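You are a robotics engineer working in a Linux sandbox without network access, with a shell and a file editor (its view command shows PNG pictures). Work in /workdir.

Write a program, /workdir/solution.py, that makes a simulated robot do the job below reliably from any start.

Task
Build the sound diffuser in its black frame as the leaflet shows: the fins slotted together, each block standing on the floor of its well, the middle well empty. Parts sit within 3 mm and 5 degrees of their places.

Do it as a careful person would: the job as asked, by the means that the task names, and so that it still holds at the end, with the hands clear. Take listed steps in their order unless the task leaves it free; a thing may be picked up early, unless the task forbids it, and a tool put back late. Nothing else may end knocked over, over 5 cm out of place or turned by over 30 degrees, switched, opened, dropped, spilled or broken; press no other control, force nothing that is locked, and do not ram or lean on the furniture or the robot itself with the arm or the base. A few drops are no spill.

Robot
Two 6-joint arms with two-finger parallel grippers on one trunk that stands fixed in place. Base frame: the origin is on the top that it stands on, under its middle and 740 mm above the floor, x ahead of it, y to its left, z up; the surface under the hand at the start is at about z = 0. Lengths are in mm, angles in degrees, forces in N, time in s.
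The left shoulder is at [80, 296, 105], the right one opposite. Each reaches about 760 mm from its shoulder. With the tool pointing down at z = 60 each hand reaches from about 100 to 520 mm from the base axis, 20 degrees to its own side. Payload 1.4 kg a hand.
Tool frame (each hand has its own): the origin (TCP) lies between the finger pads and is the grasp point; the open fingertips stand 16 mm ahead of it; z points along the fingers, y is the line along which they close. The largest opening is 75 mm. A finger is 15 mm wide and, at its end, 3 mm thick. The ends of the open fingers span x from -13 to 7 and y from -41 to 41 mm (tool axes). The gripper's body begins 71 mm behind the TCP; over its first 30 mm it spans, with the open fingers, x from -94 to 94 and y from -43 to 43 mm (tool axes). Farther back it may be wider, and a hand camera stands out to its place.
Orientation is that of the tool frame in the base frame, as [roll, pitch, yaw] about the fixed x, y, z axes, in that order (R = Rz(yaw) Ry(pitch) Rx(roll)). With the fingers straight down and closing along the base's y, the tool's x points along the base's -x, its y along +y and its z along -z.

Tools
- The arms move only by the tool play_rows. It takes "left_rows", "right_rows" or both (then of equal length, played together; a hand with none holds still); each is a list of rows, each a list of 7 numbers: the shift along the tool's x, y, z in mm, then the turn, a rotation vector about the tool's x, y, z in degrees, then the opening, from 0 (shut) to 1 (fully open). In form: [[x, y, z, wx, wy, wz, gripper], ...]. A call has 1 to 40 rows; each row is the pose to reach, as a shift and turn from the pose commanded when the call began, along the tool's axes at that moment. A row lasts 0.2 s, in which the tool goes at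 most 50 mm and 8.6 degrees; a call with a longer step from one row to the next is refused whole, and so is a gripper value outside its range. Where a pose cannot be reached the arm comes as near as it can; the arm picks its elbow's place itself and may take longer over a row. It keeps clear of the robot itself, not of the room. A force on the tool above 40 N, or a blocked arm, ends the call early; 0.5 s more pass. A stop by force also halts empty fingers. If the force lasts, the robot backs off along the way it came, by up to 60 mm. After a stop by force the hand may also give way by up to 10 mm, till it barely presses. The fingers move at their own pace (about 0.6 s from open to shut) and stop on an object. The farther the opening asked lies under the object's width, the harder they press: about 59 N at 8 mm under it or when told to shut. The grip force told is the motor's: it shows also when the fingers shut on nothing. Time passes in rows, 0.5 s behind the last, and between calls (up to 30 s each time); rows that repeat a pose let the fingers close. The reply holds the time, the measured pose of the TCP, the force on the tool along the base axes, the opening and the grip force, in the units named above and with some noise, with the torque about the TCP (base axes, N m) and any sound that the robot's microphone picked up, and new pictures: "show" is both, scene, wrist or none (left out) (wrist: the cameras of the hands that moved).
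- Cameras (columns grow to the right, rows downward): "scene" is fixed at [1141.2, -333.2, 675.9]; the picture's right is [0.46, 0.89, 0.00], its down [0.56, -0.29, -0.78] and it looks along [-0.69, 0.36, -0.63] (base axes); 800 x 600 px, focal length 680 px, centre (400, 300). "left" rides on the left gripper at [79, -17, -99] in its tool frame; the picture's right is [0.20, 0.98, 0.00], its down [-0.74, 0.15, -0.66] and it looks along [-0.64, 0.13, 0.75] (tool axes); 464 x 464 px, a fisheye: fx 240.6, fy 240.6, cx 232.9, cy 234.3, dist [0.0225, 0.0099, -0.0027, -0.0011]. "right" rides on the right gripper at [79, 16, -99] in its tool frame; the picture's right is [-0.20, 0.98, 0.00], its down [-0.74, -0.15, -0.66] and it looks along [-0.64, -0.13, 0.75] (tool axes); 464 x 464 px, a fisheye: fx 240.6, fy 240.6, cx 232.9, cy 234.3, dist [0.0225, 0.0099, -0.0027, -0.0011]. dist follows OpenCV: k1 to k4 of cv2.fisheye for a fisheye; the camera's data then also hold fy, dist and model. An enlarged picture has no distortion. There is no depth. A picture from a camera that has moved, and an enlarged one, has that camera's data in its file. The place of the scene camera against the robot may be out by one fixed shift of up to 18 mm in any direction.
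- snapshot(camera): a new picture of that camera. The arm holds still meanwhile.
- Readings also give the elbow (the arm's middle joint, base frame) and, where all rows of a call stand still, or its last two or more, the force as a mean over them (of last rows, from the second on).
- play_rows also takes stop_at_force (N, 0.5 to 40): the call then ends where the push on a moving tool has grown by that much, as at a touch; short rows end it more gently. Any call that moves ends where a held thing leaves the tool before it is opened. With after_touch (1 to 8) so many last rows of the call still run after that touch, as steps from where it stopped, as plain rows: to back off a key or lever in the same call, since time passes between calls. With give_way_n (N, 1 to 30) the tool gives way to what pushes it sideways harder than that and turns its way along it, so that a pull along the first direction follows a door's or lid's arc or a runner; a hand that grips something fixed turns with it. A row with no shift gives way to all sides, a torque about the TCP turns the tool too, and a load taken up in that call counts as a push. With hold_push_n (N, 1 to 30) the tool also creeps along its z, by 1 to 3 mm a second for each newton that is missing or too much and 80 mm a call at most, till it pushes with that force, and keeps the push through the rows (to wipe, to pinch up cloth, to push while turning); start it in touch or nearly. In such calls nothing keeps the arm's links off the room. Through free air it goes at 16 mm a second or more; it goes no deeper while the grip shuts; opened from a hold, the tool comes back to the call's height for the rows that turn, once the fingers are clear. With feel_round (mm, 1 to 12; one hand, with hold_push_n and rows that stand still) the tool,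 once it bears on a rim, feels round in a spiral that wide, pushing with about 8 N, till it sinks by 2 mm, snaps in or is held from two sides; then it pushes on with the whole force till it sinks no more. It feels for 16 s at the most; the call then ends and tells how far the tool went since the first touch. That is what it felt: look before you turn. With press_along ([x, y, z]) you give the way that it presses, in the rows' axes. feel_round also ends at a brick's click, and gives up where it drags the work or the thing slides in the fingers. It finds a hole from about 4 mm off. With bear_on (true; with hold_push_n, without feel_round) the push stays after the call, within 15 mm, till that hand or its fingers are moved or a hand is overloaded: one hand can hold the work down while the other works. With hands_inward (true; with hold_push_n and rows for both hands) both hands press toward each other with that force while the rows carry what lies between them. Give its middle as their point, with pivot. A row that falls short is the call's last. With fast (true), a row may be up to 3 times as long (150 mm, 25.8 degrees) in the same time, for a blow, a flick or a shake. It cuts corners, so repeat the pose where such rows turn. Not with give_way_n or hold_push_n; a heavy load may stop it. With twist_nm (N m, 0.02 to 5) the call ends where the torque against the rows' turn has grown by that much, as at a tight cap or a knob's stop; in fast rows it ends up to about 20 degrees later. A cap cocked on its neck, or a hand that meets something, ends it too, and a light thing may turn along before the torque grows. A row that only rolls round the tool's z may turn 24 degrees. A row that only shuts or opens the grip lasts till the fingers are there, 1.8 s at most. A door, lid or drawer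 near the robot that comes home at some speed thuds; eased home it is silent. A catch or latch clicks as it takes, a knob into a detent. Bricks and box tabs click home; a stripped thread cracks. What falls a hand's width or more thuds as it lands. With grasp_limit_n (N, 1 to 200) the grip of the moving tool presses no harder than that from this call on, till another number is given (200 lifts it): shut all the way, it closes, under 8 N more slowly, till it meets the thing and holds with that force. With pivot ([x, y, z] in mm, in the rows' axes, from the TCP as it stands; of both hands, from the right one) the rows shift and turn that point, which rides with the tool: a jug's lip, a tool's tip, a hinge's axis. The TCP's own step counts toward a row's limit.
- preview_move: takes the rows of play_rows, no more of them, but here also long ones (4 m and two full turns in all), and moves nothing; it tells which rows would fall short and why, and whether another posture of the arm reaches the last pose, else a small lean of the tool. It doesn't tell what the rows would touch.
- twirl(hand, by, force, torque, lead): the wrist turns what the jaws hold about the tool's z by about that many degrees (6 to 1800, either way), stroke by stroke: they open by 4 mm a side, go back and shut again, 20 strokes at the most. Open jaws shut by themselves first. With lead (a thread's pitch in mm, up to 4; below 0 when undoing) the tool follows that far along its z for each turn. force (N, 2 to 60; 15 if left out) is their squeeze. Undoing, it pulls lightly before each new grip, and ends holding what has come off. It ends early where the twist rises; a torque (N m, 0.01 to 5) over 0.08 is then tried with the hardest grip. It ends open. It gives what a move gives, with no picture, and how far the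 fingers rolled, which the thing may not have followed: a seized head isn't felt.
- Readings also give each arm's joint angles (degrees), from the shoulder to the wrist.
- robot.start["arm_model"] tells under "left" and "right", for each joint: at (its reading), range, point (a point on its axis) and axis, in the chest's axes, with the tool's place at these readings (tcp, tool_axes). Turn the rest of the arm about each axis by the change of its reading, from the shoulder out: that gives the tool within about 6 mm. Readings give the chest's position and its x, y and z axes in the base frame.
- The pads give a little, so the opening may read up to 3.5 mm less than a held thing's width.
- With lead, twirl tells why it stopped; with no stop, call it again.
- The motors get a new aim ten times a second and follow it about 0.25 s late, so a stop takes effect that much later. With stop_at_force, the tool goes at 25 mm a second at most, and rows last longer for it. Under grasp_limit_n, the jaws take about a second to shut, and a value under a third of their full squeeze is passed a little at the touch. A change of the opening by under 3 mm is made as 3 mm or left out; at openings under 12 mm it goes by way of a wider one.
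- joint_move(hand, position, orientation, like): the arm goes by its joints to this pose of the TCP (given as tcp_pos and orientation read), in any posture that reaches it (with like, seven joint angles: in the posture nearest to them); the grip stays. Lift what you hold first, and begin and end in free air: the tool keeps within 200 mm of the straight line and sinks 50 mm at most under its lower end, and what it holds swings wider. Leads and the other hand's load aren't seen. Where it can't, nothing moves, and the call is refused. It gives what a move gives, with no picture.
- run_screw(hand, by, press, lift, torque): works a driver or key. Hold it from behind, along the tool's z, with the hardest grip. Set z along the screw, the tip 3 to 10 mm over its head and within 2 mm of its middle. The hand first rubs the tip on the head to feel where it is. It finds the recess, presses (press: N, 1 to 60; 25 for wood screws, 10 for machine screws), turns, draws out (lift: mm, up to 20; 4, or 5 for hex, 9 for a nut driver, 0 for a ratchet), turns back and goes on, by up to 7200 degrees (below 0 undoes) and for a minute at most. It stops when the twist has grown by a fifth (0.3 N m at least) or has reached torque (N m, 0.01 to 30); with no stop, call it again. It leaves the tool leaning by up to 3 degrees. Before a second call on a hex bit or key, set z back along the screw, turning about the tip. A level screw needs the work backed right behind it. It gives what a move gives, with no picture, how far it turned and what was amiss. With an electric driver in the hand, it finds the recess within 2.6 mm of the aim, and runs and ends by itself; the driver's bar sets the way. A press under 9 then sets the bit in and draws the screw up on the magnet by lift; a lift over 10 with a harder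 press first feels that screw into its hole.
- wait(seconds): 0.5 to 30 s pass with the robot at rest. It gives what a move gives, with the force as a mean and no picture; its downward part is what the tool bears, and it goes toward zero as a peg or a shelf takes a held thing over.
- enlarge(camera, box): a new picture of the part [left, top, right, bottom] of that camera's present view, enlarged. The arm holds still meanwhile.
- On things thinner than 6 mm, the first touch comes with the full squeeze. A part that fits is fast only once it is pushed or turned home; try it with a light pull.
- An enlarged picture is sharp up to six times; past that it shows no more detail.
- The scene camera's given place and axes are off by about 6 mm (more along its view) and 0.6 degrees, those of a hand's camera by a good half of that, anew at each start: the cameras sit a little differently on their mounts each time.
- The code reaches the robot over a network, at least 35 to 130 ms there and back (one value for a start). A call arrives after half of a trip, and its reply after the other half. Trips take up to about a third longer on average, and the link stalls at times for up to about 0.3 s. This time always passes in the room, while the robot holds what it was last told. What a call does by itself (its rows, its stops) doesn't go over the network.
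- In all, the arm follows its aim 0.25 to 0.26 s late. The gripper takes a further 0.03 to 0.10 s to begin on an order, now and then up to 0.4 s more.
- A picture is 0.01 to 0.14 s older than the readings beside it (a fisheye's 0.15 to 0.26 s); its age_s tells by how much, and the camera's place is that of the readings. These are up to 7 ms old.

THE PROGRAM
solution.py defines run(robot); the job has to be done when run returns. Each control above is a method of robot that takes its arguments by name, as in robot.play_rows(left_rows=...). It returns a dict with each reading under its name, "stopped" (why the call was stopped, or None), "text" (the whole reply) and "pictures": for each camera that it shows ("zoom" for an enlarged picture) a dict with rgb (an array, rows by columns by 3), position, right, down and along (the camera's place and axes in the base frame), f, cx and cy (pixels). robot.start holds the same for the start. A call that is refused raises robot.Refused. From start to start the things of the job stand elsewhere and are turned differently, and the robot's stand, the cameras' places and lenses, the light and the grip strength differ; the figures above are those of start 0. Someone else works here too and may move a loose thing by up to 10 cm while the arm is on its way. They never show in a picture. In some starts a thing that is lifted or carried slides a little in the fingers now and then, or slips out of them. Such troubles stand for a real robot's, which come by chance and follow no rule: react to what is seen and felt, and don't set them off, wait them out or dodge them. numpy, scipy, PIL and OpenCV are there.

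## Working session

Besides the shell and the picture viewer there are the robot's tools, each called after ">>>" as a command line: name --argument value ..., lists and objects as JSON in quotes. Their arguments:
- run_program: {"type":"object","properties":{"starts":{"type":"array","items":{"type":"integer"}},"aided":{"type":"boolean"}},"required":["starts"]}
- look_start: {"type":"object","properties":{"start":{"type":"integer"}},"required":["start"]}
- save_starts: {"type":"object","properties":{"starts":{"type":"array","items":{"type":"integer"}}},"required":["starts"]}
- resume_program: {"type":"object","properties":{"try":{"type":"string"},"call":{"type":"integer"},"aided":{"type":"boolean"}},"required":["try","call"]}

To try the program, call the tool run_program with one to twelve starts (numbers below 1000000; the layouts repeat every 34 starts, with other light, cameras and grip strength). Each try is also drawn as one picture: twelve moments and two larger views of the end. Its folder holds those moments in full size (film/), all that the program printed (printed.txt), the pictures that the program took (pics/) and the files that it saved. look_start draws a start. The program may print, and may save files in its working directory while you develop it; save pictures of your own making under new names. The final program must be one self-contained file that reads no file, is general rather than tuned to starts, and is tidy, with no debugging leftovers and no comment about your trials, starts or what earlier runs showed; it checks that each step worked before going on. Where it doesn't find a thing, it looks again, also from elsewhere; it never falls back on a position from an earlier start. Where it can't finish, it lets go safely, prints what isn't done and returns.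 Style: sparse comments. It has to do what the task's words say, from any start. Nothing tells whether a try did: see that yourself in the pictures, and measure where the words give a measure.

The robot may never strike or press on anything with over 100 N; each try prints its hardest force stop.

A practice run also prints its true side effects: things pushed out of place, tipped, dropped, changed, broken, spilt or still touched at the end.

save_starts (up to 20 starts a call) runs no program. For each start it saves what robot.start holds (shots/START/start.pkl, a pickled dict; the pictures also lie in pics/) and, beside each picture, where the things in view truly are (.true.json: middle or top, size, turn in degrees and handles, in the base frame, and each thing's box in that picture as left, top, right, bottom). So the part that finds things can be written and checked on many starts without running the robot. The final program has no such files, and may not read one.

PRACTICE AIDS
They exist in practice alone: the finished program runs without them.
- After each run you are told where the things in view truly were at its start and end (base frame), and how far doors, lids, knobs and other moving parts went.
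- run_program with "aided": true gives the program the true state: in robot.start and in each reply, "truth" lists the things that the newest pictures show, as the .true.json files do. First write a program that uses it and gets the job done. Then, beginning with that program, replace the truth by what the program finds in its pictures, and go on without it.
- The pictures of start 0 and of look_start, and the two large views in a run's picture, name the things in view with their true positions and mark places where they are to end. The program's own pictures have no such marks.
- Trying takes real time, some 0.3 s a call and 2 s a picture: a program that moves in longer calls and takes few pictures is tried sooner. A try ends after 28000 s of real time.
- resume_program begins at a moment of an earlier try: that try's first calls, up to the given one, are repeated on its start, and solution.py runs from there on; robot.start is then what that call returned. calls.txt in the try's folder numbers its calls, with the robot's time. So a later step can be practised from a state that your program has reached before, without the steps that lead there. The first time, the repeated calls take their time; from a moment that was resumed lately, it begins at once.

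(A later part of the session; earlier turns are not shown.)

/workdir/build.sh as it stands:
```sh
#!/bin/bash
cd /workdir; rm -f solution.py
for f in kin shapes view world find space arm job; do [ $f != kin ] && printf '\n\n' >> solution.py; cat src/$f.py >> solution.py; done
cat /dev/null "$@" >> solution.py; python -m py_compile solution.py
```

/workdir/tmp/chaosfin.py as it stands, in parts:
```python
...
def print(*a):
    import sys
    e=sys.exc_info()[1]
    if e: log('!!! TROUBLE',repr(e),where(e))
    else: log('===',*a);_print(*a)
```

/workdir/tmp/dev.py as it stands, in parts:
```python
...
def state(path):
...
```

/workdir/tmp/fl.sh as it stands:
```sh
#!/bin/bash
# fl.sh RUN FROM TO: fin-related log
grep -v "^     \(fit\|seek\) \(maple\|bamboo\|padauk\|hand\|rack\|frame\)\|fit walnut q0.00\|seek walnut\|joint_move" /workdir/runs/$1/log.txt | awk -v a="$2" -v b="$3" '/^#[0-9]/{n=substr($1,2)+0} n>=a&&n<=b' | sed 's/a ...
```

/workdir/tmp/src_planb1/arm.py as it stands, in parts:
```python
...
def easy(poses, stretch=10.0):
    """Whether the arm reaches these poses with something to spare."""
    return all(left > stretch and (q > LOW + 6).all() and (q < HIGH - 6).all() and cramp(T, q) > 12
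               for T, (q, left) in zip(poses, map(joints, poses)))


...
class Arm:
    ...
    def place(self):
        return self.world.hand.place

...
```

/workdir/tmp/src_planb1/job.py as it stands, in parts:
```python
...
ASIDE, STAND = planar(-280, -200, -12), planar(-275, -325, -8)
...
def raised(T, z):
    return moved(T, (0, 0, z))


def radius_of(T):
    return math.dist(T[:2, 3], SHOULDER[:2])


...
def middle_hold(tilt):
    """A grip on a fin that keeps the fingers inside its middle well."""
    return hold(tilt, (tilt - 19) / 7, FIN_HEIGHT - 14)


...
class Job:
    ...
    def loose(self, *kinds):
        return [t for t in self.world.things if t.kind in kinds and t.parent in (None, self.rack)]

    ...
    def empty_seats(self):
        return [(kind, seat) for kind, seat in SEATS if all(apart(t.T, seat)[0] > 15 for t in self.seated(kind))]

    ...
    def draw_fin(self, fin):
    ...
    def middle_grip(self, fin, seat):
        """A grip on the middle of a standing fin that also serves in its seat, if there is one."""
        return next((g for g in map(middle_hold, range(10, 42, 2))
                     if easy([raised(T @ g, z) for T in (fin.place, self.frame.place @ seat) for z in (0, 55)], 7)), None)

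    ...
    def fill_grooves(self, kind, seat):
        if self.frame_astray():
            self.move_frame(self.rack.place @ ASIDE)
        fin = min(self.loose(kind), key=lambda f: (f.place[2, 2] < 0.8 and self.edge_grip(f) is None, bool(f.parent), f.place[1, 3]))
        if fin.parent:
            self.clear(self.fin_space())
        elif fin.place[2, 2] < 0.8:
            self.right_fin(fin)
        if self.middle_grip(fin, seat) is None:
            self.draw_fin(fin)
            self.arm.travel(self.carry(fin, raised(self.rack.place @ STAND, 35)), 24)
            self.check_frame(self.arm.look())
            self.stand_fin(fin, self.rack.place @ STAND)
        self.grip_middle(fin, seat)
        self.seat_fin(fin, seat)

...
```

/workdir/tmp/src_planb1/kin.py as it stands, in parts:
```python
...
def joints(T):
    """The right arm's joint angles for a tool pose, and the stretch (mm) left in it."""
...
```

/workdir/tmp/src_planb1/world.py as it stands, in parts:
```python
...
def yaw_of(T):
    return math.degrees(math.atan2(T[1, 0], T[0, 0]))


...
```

```bash
cd /workdir; diff tmp/src_ctx12/job.py src/job.py | grep -n -A28 "def grip_middle\|def middle_grip" | head -70; grep -n -A12 "def grip_middle" tmp/src_ctx12/job.py; ls runs/060_start123 | grep state | tr '\n' ' '; cat tmp/mock.py | head -60
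```

```text
147:>     def middle_grip(self, fin, seat):
148->         """A grip on the middle of a standing fin that also serves in its seat, if there is one."""
149->         return next((g for g in map(middle_hold, range(10, 42, 2))
150->                      if easy([raised(T @ g, z) for T in (fin.place, self.frame.place @ seat) for z in (0, 55)], 7)), None)
151-> 
152-560c626
153-<         """Take a fin that stands on the table by its middle."""
154----
155->         """Take a standing fin by its middle."""
156-562,563c628,630
157-<         grip = choose(g for g in map(middle_hold, range(10, 54, 2))
158-<                       if easy([raised(T @ g, z) for T in (fin.place, self.frame.place @ seat) for z in (0, 55)], 7))
159----
160->         grip, foot = self.middle_grip(fin, seat), fin.place[2, 3]
161->         if grip is None:
162->             raise Trouble('the middle of a fin is out of reach')
163-569c636
164-<             arm.line(moved(fin.place @ grip, (-15, 0, -4 if arm.opening == 13 else 16)), fin.place @ grip, mm=6)
165----
166->             arm.line(fin.place @ moved(grip, (-15, 0, -4 if arm.opening == 13 else 16)), fin.place @ grip, mm=6)
167-579c646
168-<             world.leave(fin, upright(fin.place), (1, 1, 0), (0, 0, 1))
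169----
170->             world.leave(fin, upright(fin.place, foot), (1, 1, 0), (0, 0, 1))
171-608,609c675
172-<         self.clear(self.fin_space())
173-<         fin = min(self.loose(kind), key=lambda f: (f.parent is not None, f.place[1, 3]))
174----
175->         fin = min(self.loose(kind), key=lambda f: (f.place[2, 2] < 0.8 and self.edge_grip(f) is None, bool(f.parent), f.place[1, 3]))
559:    def grip_middle(self, fin, seat):
560-        """Take a fin that stands on the table by its middle."""
561-        arm, world = self.arm, self.world
562-        grip = choose(g for g in map(middle_hold, range(10, 54, 2))
563-                      if easy([raised(T @ g, z) for T in (fin.place, self.frame.place @ seat) for z in (0, 55)], 7))
564-        if arm.opening != 13:
565-            arm.opening = 30
566-            arm.travel(within_reach(raised(fin.place @ grip, 35)))
567-            self.check_part(arm.look(), fin, 0.35, NUDGED)
568-        for _ in range(3):
569-            arm.line(moved(fin.place @ grip, (-15, 0, -4 if arm.opening == 13 else 16)), fin.place @ grip, mm=6)
570-            self.shut_on(4)
571-            self.attach(fin)
state009.pkl state063.pkl state088.pkl state098.pkl state108.pkl state118.pkl state128.pkl state138.pkl state148.pkl state158.pkl state168.pkl state178.pkl state188.pkl state198.pkl state208.pkl state218.pkl state228.pkl """dry run of the planning from a surveyed state: no pictures, ideal arm.  mock.py state.pkl ..."""
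exec(open('/workdir/tmp/dev.py').read())
import traceback,time
class Fake:
    Refused=RuntimeError
    def __init__(s,job): s.job=job;s.T=chain(job.arm.aim)[0];s.gap=job.world.gap;s.n=0;s.t=0;s.least=99
    def reply(s):
        s.n+=1;s.t+=.7
        return dict(right_tcp_pos=s.T[:3,3],right_orientation=Rotation.from_matrix(s.T[:3,:3]).as_euler('xyz',degrees=True),right_finger_gap=s.gap,stopped=None,text='',right_gripper_force=55,right_ft_force=[0,0,0])
    def joint_move(s,**k): return s.reply()
    def play_rows(s,right_rows,**k):
        w=right_rows[-1];s.T=s.T@pose(Rotation.from_rotvec(np.radians(w[3:6])).as_matrix(),w[:3]);s.t+=.2*len(right_rows)
        if w[6]>0: s.gap=w[6]*75
        elif s.gap>1 and s.was>0:
            p=apply(s.job.arm.place,(0,0,10));t=min(s.job.world.things,key=lambda t:room([pose(None,p)],np.zeros((1,4)),[t],False))
            s.gap=(3 if t.place[2,2]>.8 else 33) if t.kind in LENGTH else 11.8 if t.kind=='frame' else 35
        s.was=w[6];return s.reply()
    was=1
World.observe=World.seek=lambda *a,**k:True
Arm.look=lambda s:None;Job.sees_frame=lambda *a:True
def dry(path,verbose=False):
    job=state(path);job.arm.robot=r=Fake(job);job.arm.lead*=0;job.arm.aim=job.world.q.copy();r.T=chain(job.arm.aim)[0];t=time.process_time()
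    try:
        job.work();print(path,'ok',r.n,round(r.t),'cpu',round(time.process_time()-t),np.round(apart(job.frame.place,job.home)))
    except Exception as e: print(path,len(job.empty_seats()),repr(e),' '.join(f'{f.name}:{f.lineno}' for f in traceback.extract_tb(e.__traceback__)[-4:]))
    return job
if __name__=='__main__':
    for p in sys.argv[1:]: dry(p[5:] if p.startswith('runs/') else p)
```

```bash
cd /workdir; ./build.sh; cat > tmp/t103.py <<'E'
exec(open('/workdir/tmp/dev.py').read())
import glob
np.set_printoptions(precision=1,suppress=True,linewidth=200)
job=state('060_start123/state098.pkl')
kind,seat=job.empty_seats()[0]
fin=[f for f in job.loose(kind) if not f.parent][0]
print(fin.place[:3,3],yaw_of(fin.place),job.frame.place[:3,3],yaw_of(job.frame.place),job.rack.place[:3,3])
for t in range(10,54,4):
    g=middle_hold(t)
    print(t,[(round(joints(raised(T@g,z))[1]),joints(raised(T@g,z))[0].round().astype(int).tolist()[3:5]) for T in (fin.place,job.frame.place@seat) for z in (0,55)])
for p in sorted(glob.glob('runs/05[1]_start*/state0[6-9]*.pkl'))+sorted(glob.glob('runs/060_start*/state0[6-9]*.pkl')):
    job=state(p[5:])
    if len(job.empty_seats())==18:
        seat=job.empty_seats()[0][1]
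        print(p,next((t for t in range(10,54,2) if easy([raised(T@middle_hold(t),z) for T in (job.rack.place@STAND,job.frame.place@seat) for z in (0,55)],7)),None),job.frame.place[:2,3])
E
python tmp/t103.py
```

```text
[ 503.2 -349.2    0. ] -8.534616388407903 [ 499.8 -224.9    0. ] -11.918870809889269 [778.1 -26.3   0. ]
10 [(58, [61, 90]), (34, [74, 90]), (-5, [95, 81]), (-28, [100, 81])]
14 [(73, [54, 91]), (49, [66, 91]), (0, [92, 77]), (-23, [99, 77])]
18 [(90, [47, 91]), (64, [59, 91]), (5, [85, 73]), (-18, [99, 73])]
22 [(106, [41, 91]), (80, [52, 91]), (10, [81, 69]), (-14, [98, 69])]
26 [(123, [34, 91]), (97, [46, 91]), (14, [78, 65]), (-9, [97, 65])]
30 [(140, [27, 91]), (113, [39, 91]), (19, [75, 61]), (-5, [96, 61])]
34 [(157, [21, 91]), (130, [33, 91]), (23, [73, 57]), (0, [96, 57])]
38 [(174, [14, 92]), (147, [26, 92]), (27, [70, 53]), (4, [87, 53])]
42 [(191, [7, 92]), (164, [19, 92]), (31, [68, 49]), (9, [84, 49])]
46 [(208, [0, 92]), (181, [13, 92]), (35, [66, 45]), (13, [81, 45])]
50 [(225, [-7, 92]), (199, [6, 92]), (39, [64, 41]), (18, [78, 41])]
runs/051_start190/state075.pkl 34 [ 479.1 -211.9]
runs/051_start191/state076.pkl 42 [ 498.2 -224.7]
runs/051_start192/state077.pkl 34 [ 474.7 -216.5]
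runs/051_start193/state097.pkl 28 [ 467.9 -199.8]
runs/051_start194/state066.pkl 32 [ 473.6 -217.2]
runs/051_start195/state077.pkl 32 [ 472.6 -220.2]
runs/051_start196/state075.pkl 32 [ 475.4 -213.9]
runs/051_start199/state086.pkl 30 [ 474.5 -215. ]
runs/051_start200/state082.pkl 36 [ 480.8 -209.2]
runs/060_start121/state065.pkl 40 [ 485.5 -215.7]
runs/060_start123/state088.pkl 46 [ 499.7 -224.8]
runs/060_start123/state098.pkl 46 [ 499.8 -224.9]
runs/060_start124/state065.pkl 32 [ 474.  -215.6]
```

```bash
cd /workdir; python - <<'E'
p='src/job.py';s=open(p).read()
s=s.replace("map(middle_hold, range(10, 42, 2))","map(middle_hold, range(10, 54, 2))")
s=s.replace("        if self.middle_grip(fin, seat) is None:\n            self.draw_fin(fin)","        if radius_of(fin.place) > 560 or self.middle_grip(fin, seat) is None:\n            self.draw_fin(fin)")
open(p,'w').write(s)
E
diff tmp/src_ctx12/job.py src/job.py | head -150; tmp/fl.sh 060_start125 116 260 | grep "===\|!!!\|seek short\|fit short\|gap 3" | cut -c1-150 | head -70
```

```text
43a44,48
> def outward(T):
>     """The pose, turned end for end if its x points toward the shoulder."""
>     return T if T[:2, 0] @ (T[:2, 3] - SHOULDER[:2]) > 0 else T @ QUARTERS[2]
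> 
> 
192,193c197,200
<         self.arm.opening = OPEN
<         self.arm.travel(vantage(point, turn, distance))
---
>         arm = self.arm
>         arm.opening = OPEN
>         goals = (vantage(point, turn, distance + more) for more in range(0, 200, 40))
>         arm.travel(choose(T for T in goals if room([T], arm.outline(), self.world.things) > 12))
209,211c216,218
<         if not self.try_out(view, kind, grooves, 0.38, ((4, 0.3, 0), 0), self.rack):
<             stand = self.rack.place @ STAND
<             self.try_out(self.look_at(stand[:3, 3], 30, 150), kind, [stand], 0.5, NUDGED)
---
>         stand = self.rack.place @ STAND
>         return (self.try_out(view, kind, grooves, 0.38, ((4, 0.3, 0), 0), self.rack) or
>                 self.try_out(self.look_at(stand[:3, 3], 30, 150), kind, [stand], 0.5, NUDGED))
214,219c221,227
<         """Look closely for a missing block that lies anyhow on other things."""
<         world = self.world
<         known = world.bodies([t for t in world.things if t.kind == kind])[:-1]
<         score, T = spot_tumbled([(view, np.where(hidden | covered(view, known), np.float32(0.4), like[kind]))
<                                  for view, like, hidden in self.sights], (BLOCK, BLOCK, HEIGHT[kind]), TABLE)
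<         block = None
---
>         """Look closely for a missing part that lies anyhow on other things."""
>         world, size = self.world, np.ptp(extent(kind), axis=0)
>         known = world.bodies([t for t in world.things if t.kind == kind or kind in LENGTH and t is not self.frame])[:-1]
>         colours = ('fin', 'maple') if kind in LENGTH else (kind,)
>         score, T = spot_tumbled([(view, np.where(hidden | covered(view, known), np.float32(0.4), sum(map(like.get, colours))))
>                                  for view, like, hidden in self.sights], size, TABLE)
>         T, part = outward(T), None
221c229
<             view = self.look_at(apply(T, (0, 0, HEIGHT[kind] / 2)), turn, 120)
---
>             view = self.look_at(apply(T, size * EZ / 2), turn, 120)
223,224c231,232
<             if block:
<                 world.observe(view, block, 0.35)
---
>             if part:
>                 world.observe(view, part, 0.35)
226,227c234,235
<                 block = self.try_out(view, kind, [T], 0.4, ((4, 4, 4), 6))
<         return block
---
>                 part = self.try_out(view, kind, [T, T @ pose(rot(EX, 180), size * EZ)], 0.4, ((5, 4, 4), 6))
>         return part
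278c286
<         T = moved(T, (0, -T[1, 3], 0))
---
>         T = moved(T, -apply(T, core(thing.kind)[0, :3]) * EY)
354,355c362,363
<     def set_aside(self, block, cloud=NOTHING):
<         """Stand a block at a free place. One that lies and can't be stood up at once is laid where it can."""
---
>     def shift_block(self, block, spots):
>         """Bring a block to the first of these places that a grip serves."""
357,363c365,370
<         for laid in (np.eye(4), QUARTERS[1] @ lying(block.kind)) if picks else ():
<             for T in self.free_spots(block, cloud, laid):
<                 places = self.block_grips(block, [raised(T, 25), T], 52, 6)
<                 if picks.keys() & places.keys() and any(0 <= tilt < 70 for tilt in places):
<                     self.take_block(block, picks, places)
<                     self.put_block(block, T)
<                     return True
---
>         for T in spots if picks else ():
>             places = self.block_grips(block, [raised(T, 25), T], 52, 6)
>             if picks.keys() & places.keys() and any(0 <= tilt < 70 for tilt in places):
>                 self.take_block(block, picks, places)
>                 self.put_block(block, T)
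>                 return True
365a373,376
>     def set_aside(self, block, cloud=NOTHING):
>         """Stand a block at a free place. One that lies and can't be stood up at once is laid where it can."""
>         return any(self.shift_block(block, self.free_spots(block, cloud, laid)) for laid in (np.eye(4), QUARTERS[1] @ lying(block.kind)))
> 
512c523
<         pinches = [(20, 0), (17, 0), (14, 0), (14, 2), (14, 4)] + [(12 - skew / 6, skew) for skew in range(4, 27, 2)]
---
>         pinches = [(depth, 0) for depth in range(26, 13, -3)] + [(14, 2), (14, 4)] + [(12 - skew / 6, skew) for skew in range(4, 27, 2)]
539c550
<         arm.travel(moved(self.fin_way(fin)[0], (-22, 0, 22)))
---
>         arm.travel(moved(self.fin_way(fin)[0], fin.place[:3, :3] @ (-22, 0, 22)))
544c555
<         arm.line(moved(first, (-11, 0, 5)), mm=4, learn=0)
---
>         arm.line(moved(first, fin.place[:3, :3] @ (-11, 0, 5)), mm=4, learn=0)
558a570,624
>     def edge_grip(self, fin):
>         """A grip across a lying fin, near an end and as deep as what it lies on allows, if there is one."""
>         fixed = [t for t in self.world.others(fin) if t.kind not in HEIGHT]
>         face = pose(rot(EX, -math.copysign(90, fin.place[2, 1])), EZ * FIN_HEIGHT / 2)
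>         for low, tilt, end in itertools.product((-8, -5, -2), range(20, 57, 2), QUARTERS[::2]):
>             grip = face @ end @ hold(tilt, 14 - LENGTH[fin.kind] / 2, low)
>             T = fin.place @ grip
>             if easy([T, raised(T, 15)], 6) and room([T], hand_points(46), fixed) > -2:
>                 return grip
> 
>     def perch(self, fin, grip, block):
>         """A pose of a fin on top of this block, to which the grip brings it and from which it can be pinched anew, if there is one."""
>         others = self.world.others(fin, block)
>         for yaw in sorted(range(-165, 181, 15), key=abs):
>             T = planar(*block.place[:2, 3], yaw, HEIGHT[block.kind])
>             poses = [T @ grip, T @ grip @ pose(None, -30 * EZ), outward(T) @ hold(52, 22 - LENGTH[fin.kind] / 2, 12)]
>             if (easy([raised(P, z) for P in poses for z in (0, 60)]) and room(poses, hand_points(52), others) > 12
>                     and room([T], balls(shell(fin.kind)), others) > 12):
>                 return T
> 
>     def right_fin(self, fin):
>         """Take a lying fin by its edges and stand it on a walnut block, where the level hand is clear of the table."""
>         arm, world, grip = self.arm, self.world, self.edge_grip(fin)
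>         if grip is None:
>             raise Trouble('a lying fin is out of reach')
>         cloud = np.vstack([self.stand_space(fin.kind, self.rack.place @ STAND), swept(rise(fin.place @ grip, 100, 30), hand_points(52))])
>         self.clear(cloud)
>         walnuts = [block for block in self.loose('walnut') if abs(block.place[2, 2]) > 0.99]
>         if all(self.perch(fin, grip, block) is None for block in walnuts):
>             grid = (Thing('walnut', planar(x, y, bearing((x, y)))) for x in range(420, 580, 25) for y in range(-100, 101, 25))
>             spots = [spot.T for spot in grid if room([np.eye(4)], cloud, [spot], False) > 15
>                      and room([spot.T], balls(shell('walnut')), world.things, False) > 30 and self.perch(fin, grip, spot) is not None]
>             any(self.shift_block(block, spots) for block in walnuts)
>         block, perch = choose((block, T) for block in walnuts if (T := self.perch(fin, grip, block)) is not None)
>         arm.opening = 52
>         arm.travel(within_reach(raised(fin.place @ grip, 30)))
>         self.check_part(arm.look(), fin, 0.3, NUDGED)
>         arm.line(raised(fin.place @ grip, 12), mm=4, learn=0)
>         arm.creep(raised(fin.place @ grip, -3))
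>         self.shut_on(FIN_HEIGHT)
>         self.attach(fin)
>         arm.lift(30)
>         arm.travel(self.carry(fin, raised(perch, 25)), 24)
>         view = arm.look()
>         self.check_part(view, block, 0.25, NUDGED)
>         self.check_held(view, fin)
>         self.set_down(fin, planar(*block.place[:2, 3], yaw_of(perch), perch[2, 3]), 52)
>         fin.T = outward(fin.T)
>         arm.line(arm.place @ pose(None, -30 * EZ), mm=5, learn=0)
> 
>     def middle_grip(self, fin, seat):
>         """A grip on the middle of a standing fin that also serves in its seat, if there is one."""
>         return next((g for g in map(middle_hold, range(10, 54, 2))
>                      if easy([raised(T @ g, z) for T in (fin.place, self.frame.place @ seat) for z in (0, 55)], 7)), None)
 fit short q0.44 n37 [ 0.02 0.17 -0.33] [ 0.07 -0.05 0.15]
#121 t243 1 F [4.5 1.9 3.6] gap 3.1 58.4 
#122 t246 14 F [-1.6 -0.7 -1.4] gap 3.1 58.1 
#123 t250 17 F [-2.3 0.5 1. ] gap 3.1 57.9 
=== stand_fin ('short', ([ 473.02, -334.5 , 32.78])) [ 474.48 -333.68 0. ]
#125 t254 8 [('grasp_limit_n', 12)] F [ 2.7 -0.1 3.6] gap 3.8 14.5 
=== grip_middle ('short', ([ 478.4 , -335.21, 0. ])) [61.5 0. 18. ]
#128 t258 1 F [-3.5 1.3 -0.1] gap 3.1 57.8 
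 seek short True 32 52 55 59 60 59 61 60 59 56 56 from [16.11 0. 34.07] to [13.88 0.08 34.7 ] [ -0.04 -149.63 0.36]
#130 t260 2 F [ 0.5 0.2 -2.2] gap 3.1 58.0 
#131 t265 21 F [-6.3 0.2 -3.9] gap 3.1 57.9 
=== DEV DROP short [ 529.45 -215.07 77.63]
!!! TROUBLE Trouble('dev drop') fill_grooves:1687 seat_fin:1659 travel:1919 travel:989 armrun:1927
=== saved 133 trouble
=== survey missing ['short'] not upright [] frame [ 469.79 -201.52]
=== saved 144 survey
=== find_seated short
 seek short False 9 8 12 20 from [61.5 0. 18. ] to [61.5 0. 18. ] [ 0. 0. 90.]
=== find_fin short
 seek short False 5 6 4 3 2 3 3 1 9 21 23 23 10 12 15 15 15 16 17 17 16 14 14 12 4 5 3 3 5 5 4 3 8 9 8 5 from [-90. -95. 5.] to [-90. -95. 5.] [0. 0. 
 seek short False 17 from [ 475.11 -333.54 0. ] to [ 475.11 -333.54 0. ] [ 0. 0. -7.25]
=== find_tumbled short
 seek short True 63 58 from [ 531.16 -216.23 37.48] to [ 528.04 -217.6 38.76] [-1.33 1.01 79.58]
 fit short q0.63 n114 [ 1.41 1.59 -2.72] [1.13 0.22 0.5 ]
=== fill_grooves short [61.5 0. 18. ]
=== grip_middle ('short', ([ 529.78, -216.53, 35.8 ])) [61.5 0. 18. ]
#157 t325 21 F [-8.9 1.2 -2.7] gap 30.2 0.3 
 fit short q0.54 n115 [-0.46 -0.07 0.3 ] [-0.49 0.19 -0.13]
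 fit short? q0.54 n115 [-0.46 -0.06 0.27] [-0.51 0.2 -0.13]
#159 t329 9 F [ 6.3 -1.1 1.8] gap 30.2 0.1 
#160 t330 1 F [ 1.1 -0.5 -0.4] gap 3.1 58.2 
 seek short True 28 28 28 38 40 40 38 39 33 29 18 from [15.52 -0. 28.44] to [15.09 -0.19 28.94] [ 0.19 -141.68 -0.1 ]
#162 t332 2 F [-6.6 0.4 -3.2] gap 3.1 58.3 
#163 t333 2 F [-3.6 0.8 -1. ] gap 3.1 58.7 
!!! TROUBLE Trouble('the frame is not where it was') fill_grooves:1687 seat_fin:1661 watch:1858 watch:1264 check_frame:1246
=== saved 164 trouble
#166 t335 1 F [-4. 0.7 -0.6] gap 3.1 57.6 
#167 t338 9 F [ 5.4 -1.5 2.8] gap 3.1 58.0 
#169 t345 28 F [3. 0. 3.2] gap 3.1 57.9 
#171 t352 7 F [-3. -2.3 -6. ] gap 3.1 57.7 
#173 t356 9 F [-6.3 -0.2 -3.9] gap 3.1 58.6 
=== survey missing [] not upright [('short', ([524.51, -63.61, 231.92]))] frame [ 470.76 -201.24]
=== saved 174 survey
=== put_down ('short', ([524.51, -63.61, 231.92]))
#175 t362 16 F [-0.4 -0.1 2.6] gap 3.1 58.7 
=== stand_fin ('short', ([ 477.66, -334.23, 41.47])) [ 475.58 -333.2 0. ]
#176 t364 10 [('grasp_limit_n', 12)] F [-1.3 -0.4 5.7] gap 3.8 15.2 
#177 t365 1 [('grasp_limit_n', 12)] F [ 1.7 -0.2 2.3] gap 3.8 14.8 
=== fill_grooves short [61.5 0. 18. ]
=== grip_middle ('short', ([ 486.24, -335.85, 0. ])) [61.5 0. 18. ]
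 fit short q0.08 n117 [-1.86 -4.33 -0.4 ] [ 0.01 -0.05 0.72]
 fit short? q0.16 n115 [ 6.43 -15.91 0.37] [ 0.04 -0.02 0.37]
!!! TROUBLE Trouble('a short part is not where it was') g:1864 fill_grooves:1686 g:1864 grip_middle:1635 check_part:1251
=== saved 182 trouble
=== survey missing ['short'] not upright [] frame [ 470.79 -201.25]
=== saved 192 survey
=== find_seated short
 seek short False 6 13 8 11 from [61.5 0. 18. ] to [61.5 0. 18. ] [ 0. 0. 90.]
=== find_fin short
 seek short False 2 3 2 2 1 2 1 4 10 16 21 22 11 12 14 15 15 17 18 17 15 15 13 13 4 4 3 2 5 5 4 3 7 8 4 6 from [-90. -95. 5.] to [-90. -95. 5.] [0. 0.
 seek short False 19 from [ 475.7 -333.11 0. ] to [ 475.7 -333.11 0. ] [ 0. 0. -7.2]
=== find_tumbled short
 seek short True 50 62 from [ 501.01 -223.81 66.36] to [ 468.73 -219.21 61.17] [85.71 46.31 83.39]
 fit short q0.52 n117 [-0.68 -0.02 1.69] [-0.2 1.39 0.43]
=== fill_grooves short [61.5 0. 18. ]
=== right_fin ('short', ([ 468.43, -219.58, 62.12]))
=== shift_block ('walnut', ([280.73, 67.39, 0. ]))
#208 t428 1 F [1.7 3.5 0.8] gap 35.5 57.3 
#209 t429 2 F [-5. -8.5 -5.1] gap 35.5 57.8 
=== put_block ('walnut', ([279.54, 67.06, 24.19])) [420. -50. 0.]
```

```bash
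cd /workdir; cat src/kin.py src/shapes.py src/space.py
```

```text
import collections
import contextlib
import functools
import itertools
import math

import cv2
import numpy as np
from scipy.spatial import ConvexHull
from scipy.spatial.transform import Rotation

EX, EY, EZ = np.eye(3)


def rot(axis, degrees):
    return cv2.Rodrigues(np.asarray(axis, float) * math.radians(degrees))[0]


def pose(R=None, p=(0, 0, 0)):
    T = np.eye(4)
    if R is not None:
        T[:3, :3] = R
    T[:3, 3] = p
    return T


def inv(T):
    return pose(T[:3, :3].T, -T[:3, :3].T @ T[:3, 3])


def apply(T, P):
    return np.asarray(P, float) @ T[:3, :3].T + T[:3, 3]


def rotvec(R):
    return np.degrees(Rotation.from_matrix(R).as_rotvec())


def tool_axes(heading, tilt):
    """Fingers leaning by tilt from straight down toward heading, closing on a level line."""
    return rot(EZ, heading) @ rot(EY, -tilt) @ np.diag([-1.0, 1.0, -1.0])


SHOULDER, CAMERA = np.array([60.0, -300, 105]), (79.0, 16.0, -99.0)
LOW = np.array([-148, -88, 14, -88, 2, -118.0])
HIGH = np.array([173, 118, 170, 88, 178, 118.0])


def joints(T):
    """The right arm's joint angles for a tool pose, and the stretch (mm) left in it."""
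    x, z = T[:3, 0], T[:3, 2]
    w = T[:3, 3] - 166.3 * z - 44 * x - SHOULDER
    az = math.atan2(w[1], w[0])
    er = np.array([math.cos(az), math.sin(az), 0])
    et = np.array([-er[1], er[0], 0])
    lean = math.atan2(z @ er, -z[2])
    r = math.hypot(w[0], w[1]) - 20 - 74 * math.sin(lean)
    h = w[2] + 74 * math.cos(lean)
    d = math.hypot(r, h)
    a, b = 264.0, 252.24
    bend = math.acos(np.clip((d * d - a * a - b * b) / (2 * a * b), -1, 1))
    q2 = math.degrees(math.atan2(r, h) - math.atan2(b * math.sin(bend), a + b * math.cos(bend)))
    q3 = math.degrees(bend) + 13.76
    q4 = 180 - math.degrees(lean) - q2 - q3
    q5 = 90 - math.degrees(math.asin(np.clip(z @ et, -1, 1)))
    x0 = -(math.cos(lean) * er + math.sin(lean) * EZ)
    q6 = math.degrees(math.atan2(np.cross(x0, x) @ z, x0 @ x))
    return np.array([math.degrees(az), q2, q3, q4, q5, q6]), a + b - d


def cramp(T, q):
    """How far the hand and its camera are from meeting the arm's own foot and shoulder."""
    out = rot(EZ, q[0]) @ EX
    upper = math.sin(math.radians(q[1])) * out + math.cos(math.radians(q[1])) * EZ
    camera = apply(T, CAMERA)
    from_foot = np.linalg.norm(camera - np.clip(camera, (20, -400, 0), (100, -200, 20))) - 52
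    camera -= SHOULDER + 20 * out
    from_upper = np.linalg.norm(camera - max(camera @ upper, 0) * upper) - 67
    radius = math.dist(T[:2, 3], SHOULDER[:2])
    return min(from_foot, from_upper, radius - 120, max(3 * (145 - q[2]), radius - 190))


def chain(q):
    """The right arm at these angles: the tool's pose, and each joint's axis and a point on it."""
    points = np.array([(60, -300, 64), (80, -300, 105), (80, -300, 369), (325, -300, 429), (325, -300, 355), (325, -300, 355.0)])
    axes = np.array([EZ, EY, EY, EY, -EX, -EZ])
    T = np.eye(4)
    for i, turn in enumerate(np.asarray(q) - (0, 0, 90, 90, 90, 0)):
        points[i], axes[i] = apply(T, points[i]), T[:3, :3] @ axes[i]
        T = pose(None, points[i]) @ pose(rot(axes[i], turn)) @ pose(None, -points[i]) @ T
    return T @ pose(tool_axes(0, 0), (281, -300, 188.7)), axes, points
PITCH, FLOOR, RIM, FIN_HEIGHT, BLOCK = 41.0, 18.0, 36.0, 34.0, 36.0
FRAME_SIZE = (225.0, 143.0)
RACK_SIZE = (100.0, 230.0)
RACK_FLOOR, RACK_TOP = 5.0, 14.0
HEIGHT = {'maple': 50.0, 'bamboo': 68.0, 'padauk': 86.0, 'walnut': 104.0}
LENGTH = {'long': 210.0, 'short': 128.0}
TONE = {'table': (0, 0, 0), 'black': (-0.75, 0.27, -0.01), 'fin': (-0.23, 0.84, 0.07), 'maple': (0.2, 0.53, 0.04),
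        'bamboo': (-0.25, 1.37, 0.26), 'padauk': (-0.55, 1.35, -0.23), 'walnut': (-0.78, 0.8, -0.03),
        'paper': (0.45, 0.3, 0.0)}
MATERIALS = list(TONE) + ['hand']


class Solid:
    """A convex body: its corners, its face planes (n.p <= d) and its edges."""

    def __init__(self, corners):
        self.corners = np.array(corners, float)
        eq = np.unique(np.round(ConvexHull(self.corners).equations, 6), axis=0)
        self.n, self.d = eq[:, :3], -eq[:, 3]
        on = (np.abs(self.corners @ self.n.T - self.d) < 1e-3).astype(int)
        i, j = np.nonzero(np.triu(on @ on.T >= 2, 1))
        self.edges = np.stack([self.corners[i], self.corners[j]], 1)


def box(xs, ys, zs):
    return Solid([(x, y, z) for x in xs for y in ys for z in zs])


def tooth(a, b, foot, end, across, along_x=True, cut=(1.5, 1.5)):
    """A strip from a to b whose free end has chamfered corners."""
    back = math.copysign(1, foot - end)
    outline = {(a, foot), (b, foot), (a, end + back * cut[0]), (a + cut[0], end),
               (b, end + back * cut[1]), (b - cut[1], end)}
    return Solid([(u, v, z) if along_x else (v, u, z) for u, z in outline for v in across])


def spans(half, wells, slot=4.5):
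    """The stretches between the slots of a row of wells."""
    cuts = [(i - (wells - 2) / 2) * PITCH for i in range(wells - 1)]
    return list(zip([-half] + [c + slot / 2 for c in cuts], [c - slot / 2 for c in cuts] + [half]))


def frame_solids():
    x, y = FRAME_SIZE[0] / 2, FRAME_SIZE[1] / 2
    solids = [box((-x, x), (-y, y), (0, FLOOR))]
    for s in (-1, 1):
        solids += [box((-x, x), (s * (y - 7), s * y), (FLOOR, RIM)), box((s * (x - 7), s * x), (7 - y, y - 7), (FLOOR, RIM))]
        solids += [tooth(a, b, FLOOR, RIM, (s * (y - 12), s * (y - 7))) for a, b in spans(x - 7, 5)]
        solids += [tooth(a, b, FLOOR, RIM, (s * (x - 12), s * (x - 7)), False) for a, b in spans(y - 12, 3)]
    return solids


def fin_solids(kind):
    half, mid = LENGTH[kind] / 2, FIN_HEIGHT / 2
    wells, spine, end = (5, 0, FIN_HEIGHT) if kind == 'long' else (3, FIN_HEIGHT, 0)
    return [box((-half, half), (-2, 2), (spine, mid))] + [tooth(a, b, mid, end, (-2, 2)) for a, b in spans(half, wells)]


RACK_SLOTS = [(k - 2.5) * 38.0 for k in range(6)]


def rack_solids():
    x, y = RACK_SIZE[0] / 2, RACK_SIZE[1] / 2
    bars = zip([-y] + [s + 2.5 for s in RACK_SLOTS], [s - 2.5 for s in RACK_SLOTS] + [y])
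    return [box((-x, x), (-y, y), (0, RACK_FLOOR))] + [box((-x, x), ys, (RACK_FLOOR, RACK_TOP)) for ys in bars]


def hand_solids(gap, grow=0.0):
    """Fingers and body in the tool frame."""
    solids = [box((-96 - grow, 10 + grow), (-46 - grow, 46 + grow), (-170, -66 + grow))]
    for s in (-1, 1):
        for levels in (((16, -5, 3), (5, -13, 5), (-18, -23, 10)), ((-18, -23, 10), (-42, -48, 18)),
                       ((-42, -48, 18), (-58, -94, 24), (-71, -94, 24))):
            solids.append(Solid([(x, s * y, z + grow * (z > 10)) for z, back, thick in levels
                                 for x in (back - grow, 7 + grow) for y in (gap / 2 - grow, gap / 2 + thick + grow)]))
    return solids


def tip_solids(gap):
    return [Solid([(x, s * (gap / 2 + y), z) for z, back, thick in ((16, -5, 2.75), (-6, -24, 6.65))
                   for x in (back, 6) for y in (0, thick)]) for s in (-1, 1)]


SHAPES = {'frame': frame_solids(), 'rack': rack_solids(), 'long': fin_solids('long'), 'short': fin_solids('short'),
          'leaflet': [box((-210, 210), (0, 4), (0, 297))], **{kind: [box((-18, 18), (-18, 18), (0, h))] for kind, h in HEIGHT.items()}}
MATERIAL = {'frame': 'black', 'rack': 'fin', 'long': 'fin', 'short': 'fin', 'leaflet': 'paper', **{kind: kind for kind in HEIGHT}}
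def frame_bounds():
    x, y = FRAME_SIZE[0] / 2, FRAME_SIZE[1] / 2
    return [((-x, -y, 0), (x, y, FLOOR)), ((-x, -y, 0), (x, 12 - y, RIM)), ((-x, y - 12, 0), (x, y, RIM)),
            ((-x, -y, 0), (12 - x, y, RIM)), ((x - 12, -y, 0), (x, y, RIM))]


def extent(kind):
    corners = np.concatenate([s.corners for s in SHAPES[kind]])
    return corners.min(0), corners.max(0)


BOUNDS = {kind: np.array(frame_bounds() if kind == 'frame' else [extent(kind)]) for kind in SHAPES}
LEFT_ARM = np.eye(4), np.array([(-20, 235, 0), (135, 370, 400)])


@functools.cache
def hand_points(gap):
    """Balls (x, y, z, radius) in the tool frame that outline the fingers, the hand's body and the camera."""
    points = []
    for z in (16, 11, 5, -3, -10, -18, -26, -34, -42, -50, -58, -68):
        back, thick = (np.interp(-z, (-16, -5, 18, 42, 58), v) for v in ((-5, -13, -23, -48, -94), (3, 5, 10, 18, 24)))
        points += [(x, s * y, z, 0) for x in np.linspace(back, 6, 3 - int(back / 20)) for y in (gap / 2, gap / 2 + thick) for s in (-1, 1)]
    points += [(x, y, z, 8) for x in np.linspace(-88, 2, 6) for y in np.linspace(-38, 38, 5) for z in (-76, -110, -150)
               if z == -76 or x in (-88, 2) or abs(y) == 38]
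    points += [(*CAMERA, 18.5), (60, 12, -112, 12), (40, 8, -124, 12), (20, 4, -136, 12), (-44, 0, -175, 45)]
    return np.array(points, float)


@functools.cache
def shell(kind):
    """Points on the box round a thing."""
    low, high = extent(kind)
    grid = np.stack(np.meshgrid(*(np.linspace(a, b, 2 + int((b - a) / 14)) for a, b in zip(low, high))), -1).reshape(-1, 3)
    return grid[(np.isclose(grid, low) | np.isclose(grid, high)).any(1)]


def core(kind):
    """A ball well inside a thing."""
    low, high = extent(kind)
    return np.array([(*(low + high) / 2, (high - low).min() / 3)])


def balls(points):
    return np.pad(points, ((0, 0), (0, 1)))


def swept(poses, shape):
    return np.vstack([np.column_stack([apply(T, shape[:, :3]), shape[:, 3]]) for T in poses] or [shape[:0]])


def room(poses, shape, things, table=True):
    """The least distance between a shape of balls, taken through these poses, and the things, the trunk or the table."""
    cloud = swept(poses, shape)
    P, radius = cloud[:, :3], cloud[:, 3]
    least = (np.hypot(P[:, 0], P[:, 1]) - np.interp(P[:, 2], (45, 52, 95, 110), (46, 32, 32, 16)) - radius).min(initial=100)
    if table:
        least = (P[:, 2] - radius).min(initial=least)
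    for T, (low, high) in [LEFT_ARM] + [(t.place, b) for t in things for b in BOUNDS[t.kind]]:
        over = np.abs(apply(inv(T), P) - (low + high) / 2) - (high - low) / 2
        least = (np.linalg.norm(np.maximum(over, 0), axis=1) + np.minimum(over.max(1), 0) - radius).min(initial=least)
    return least
```

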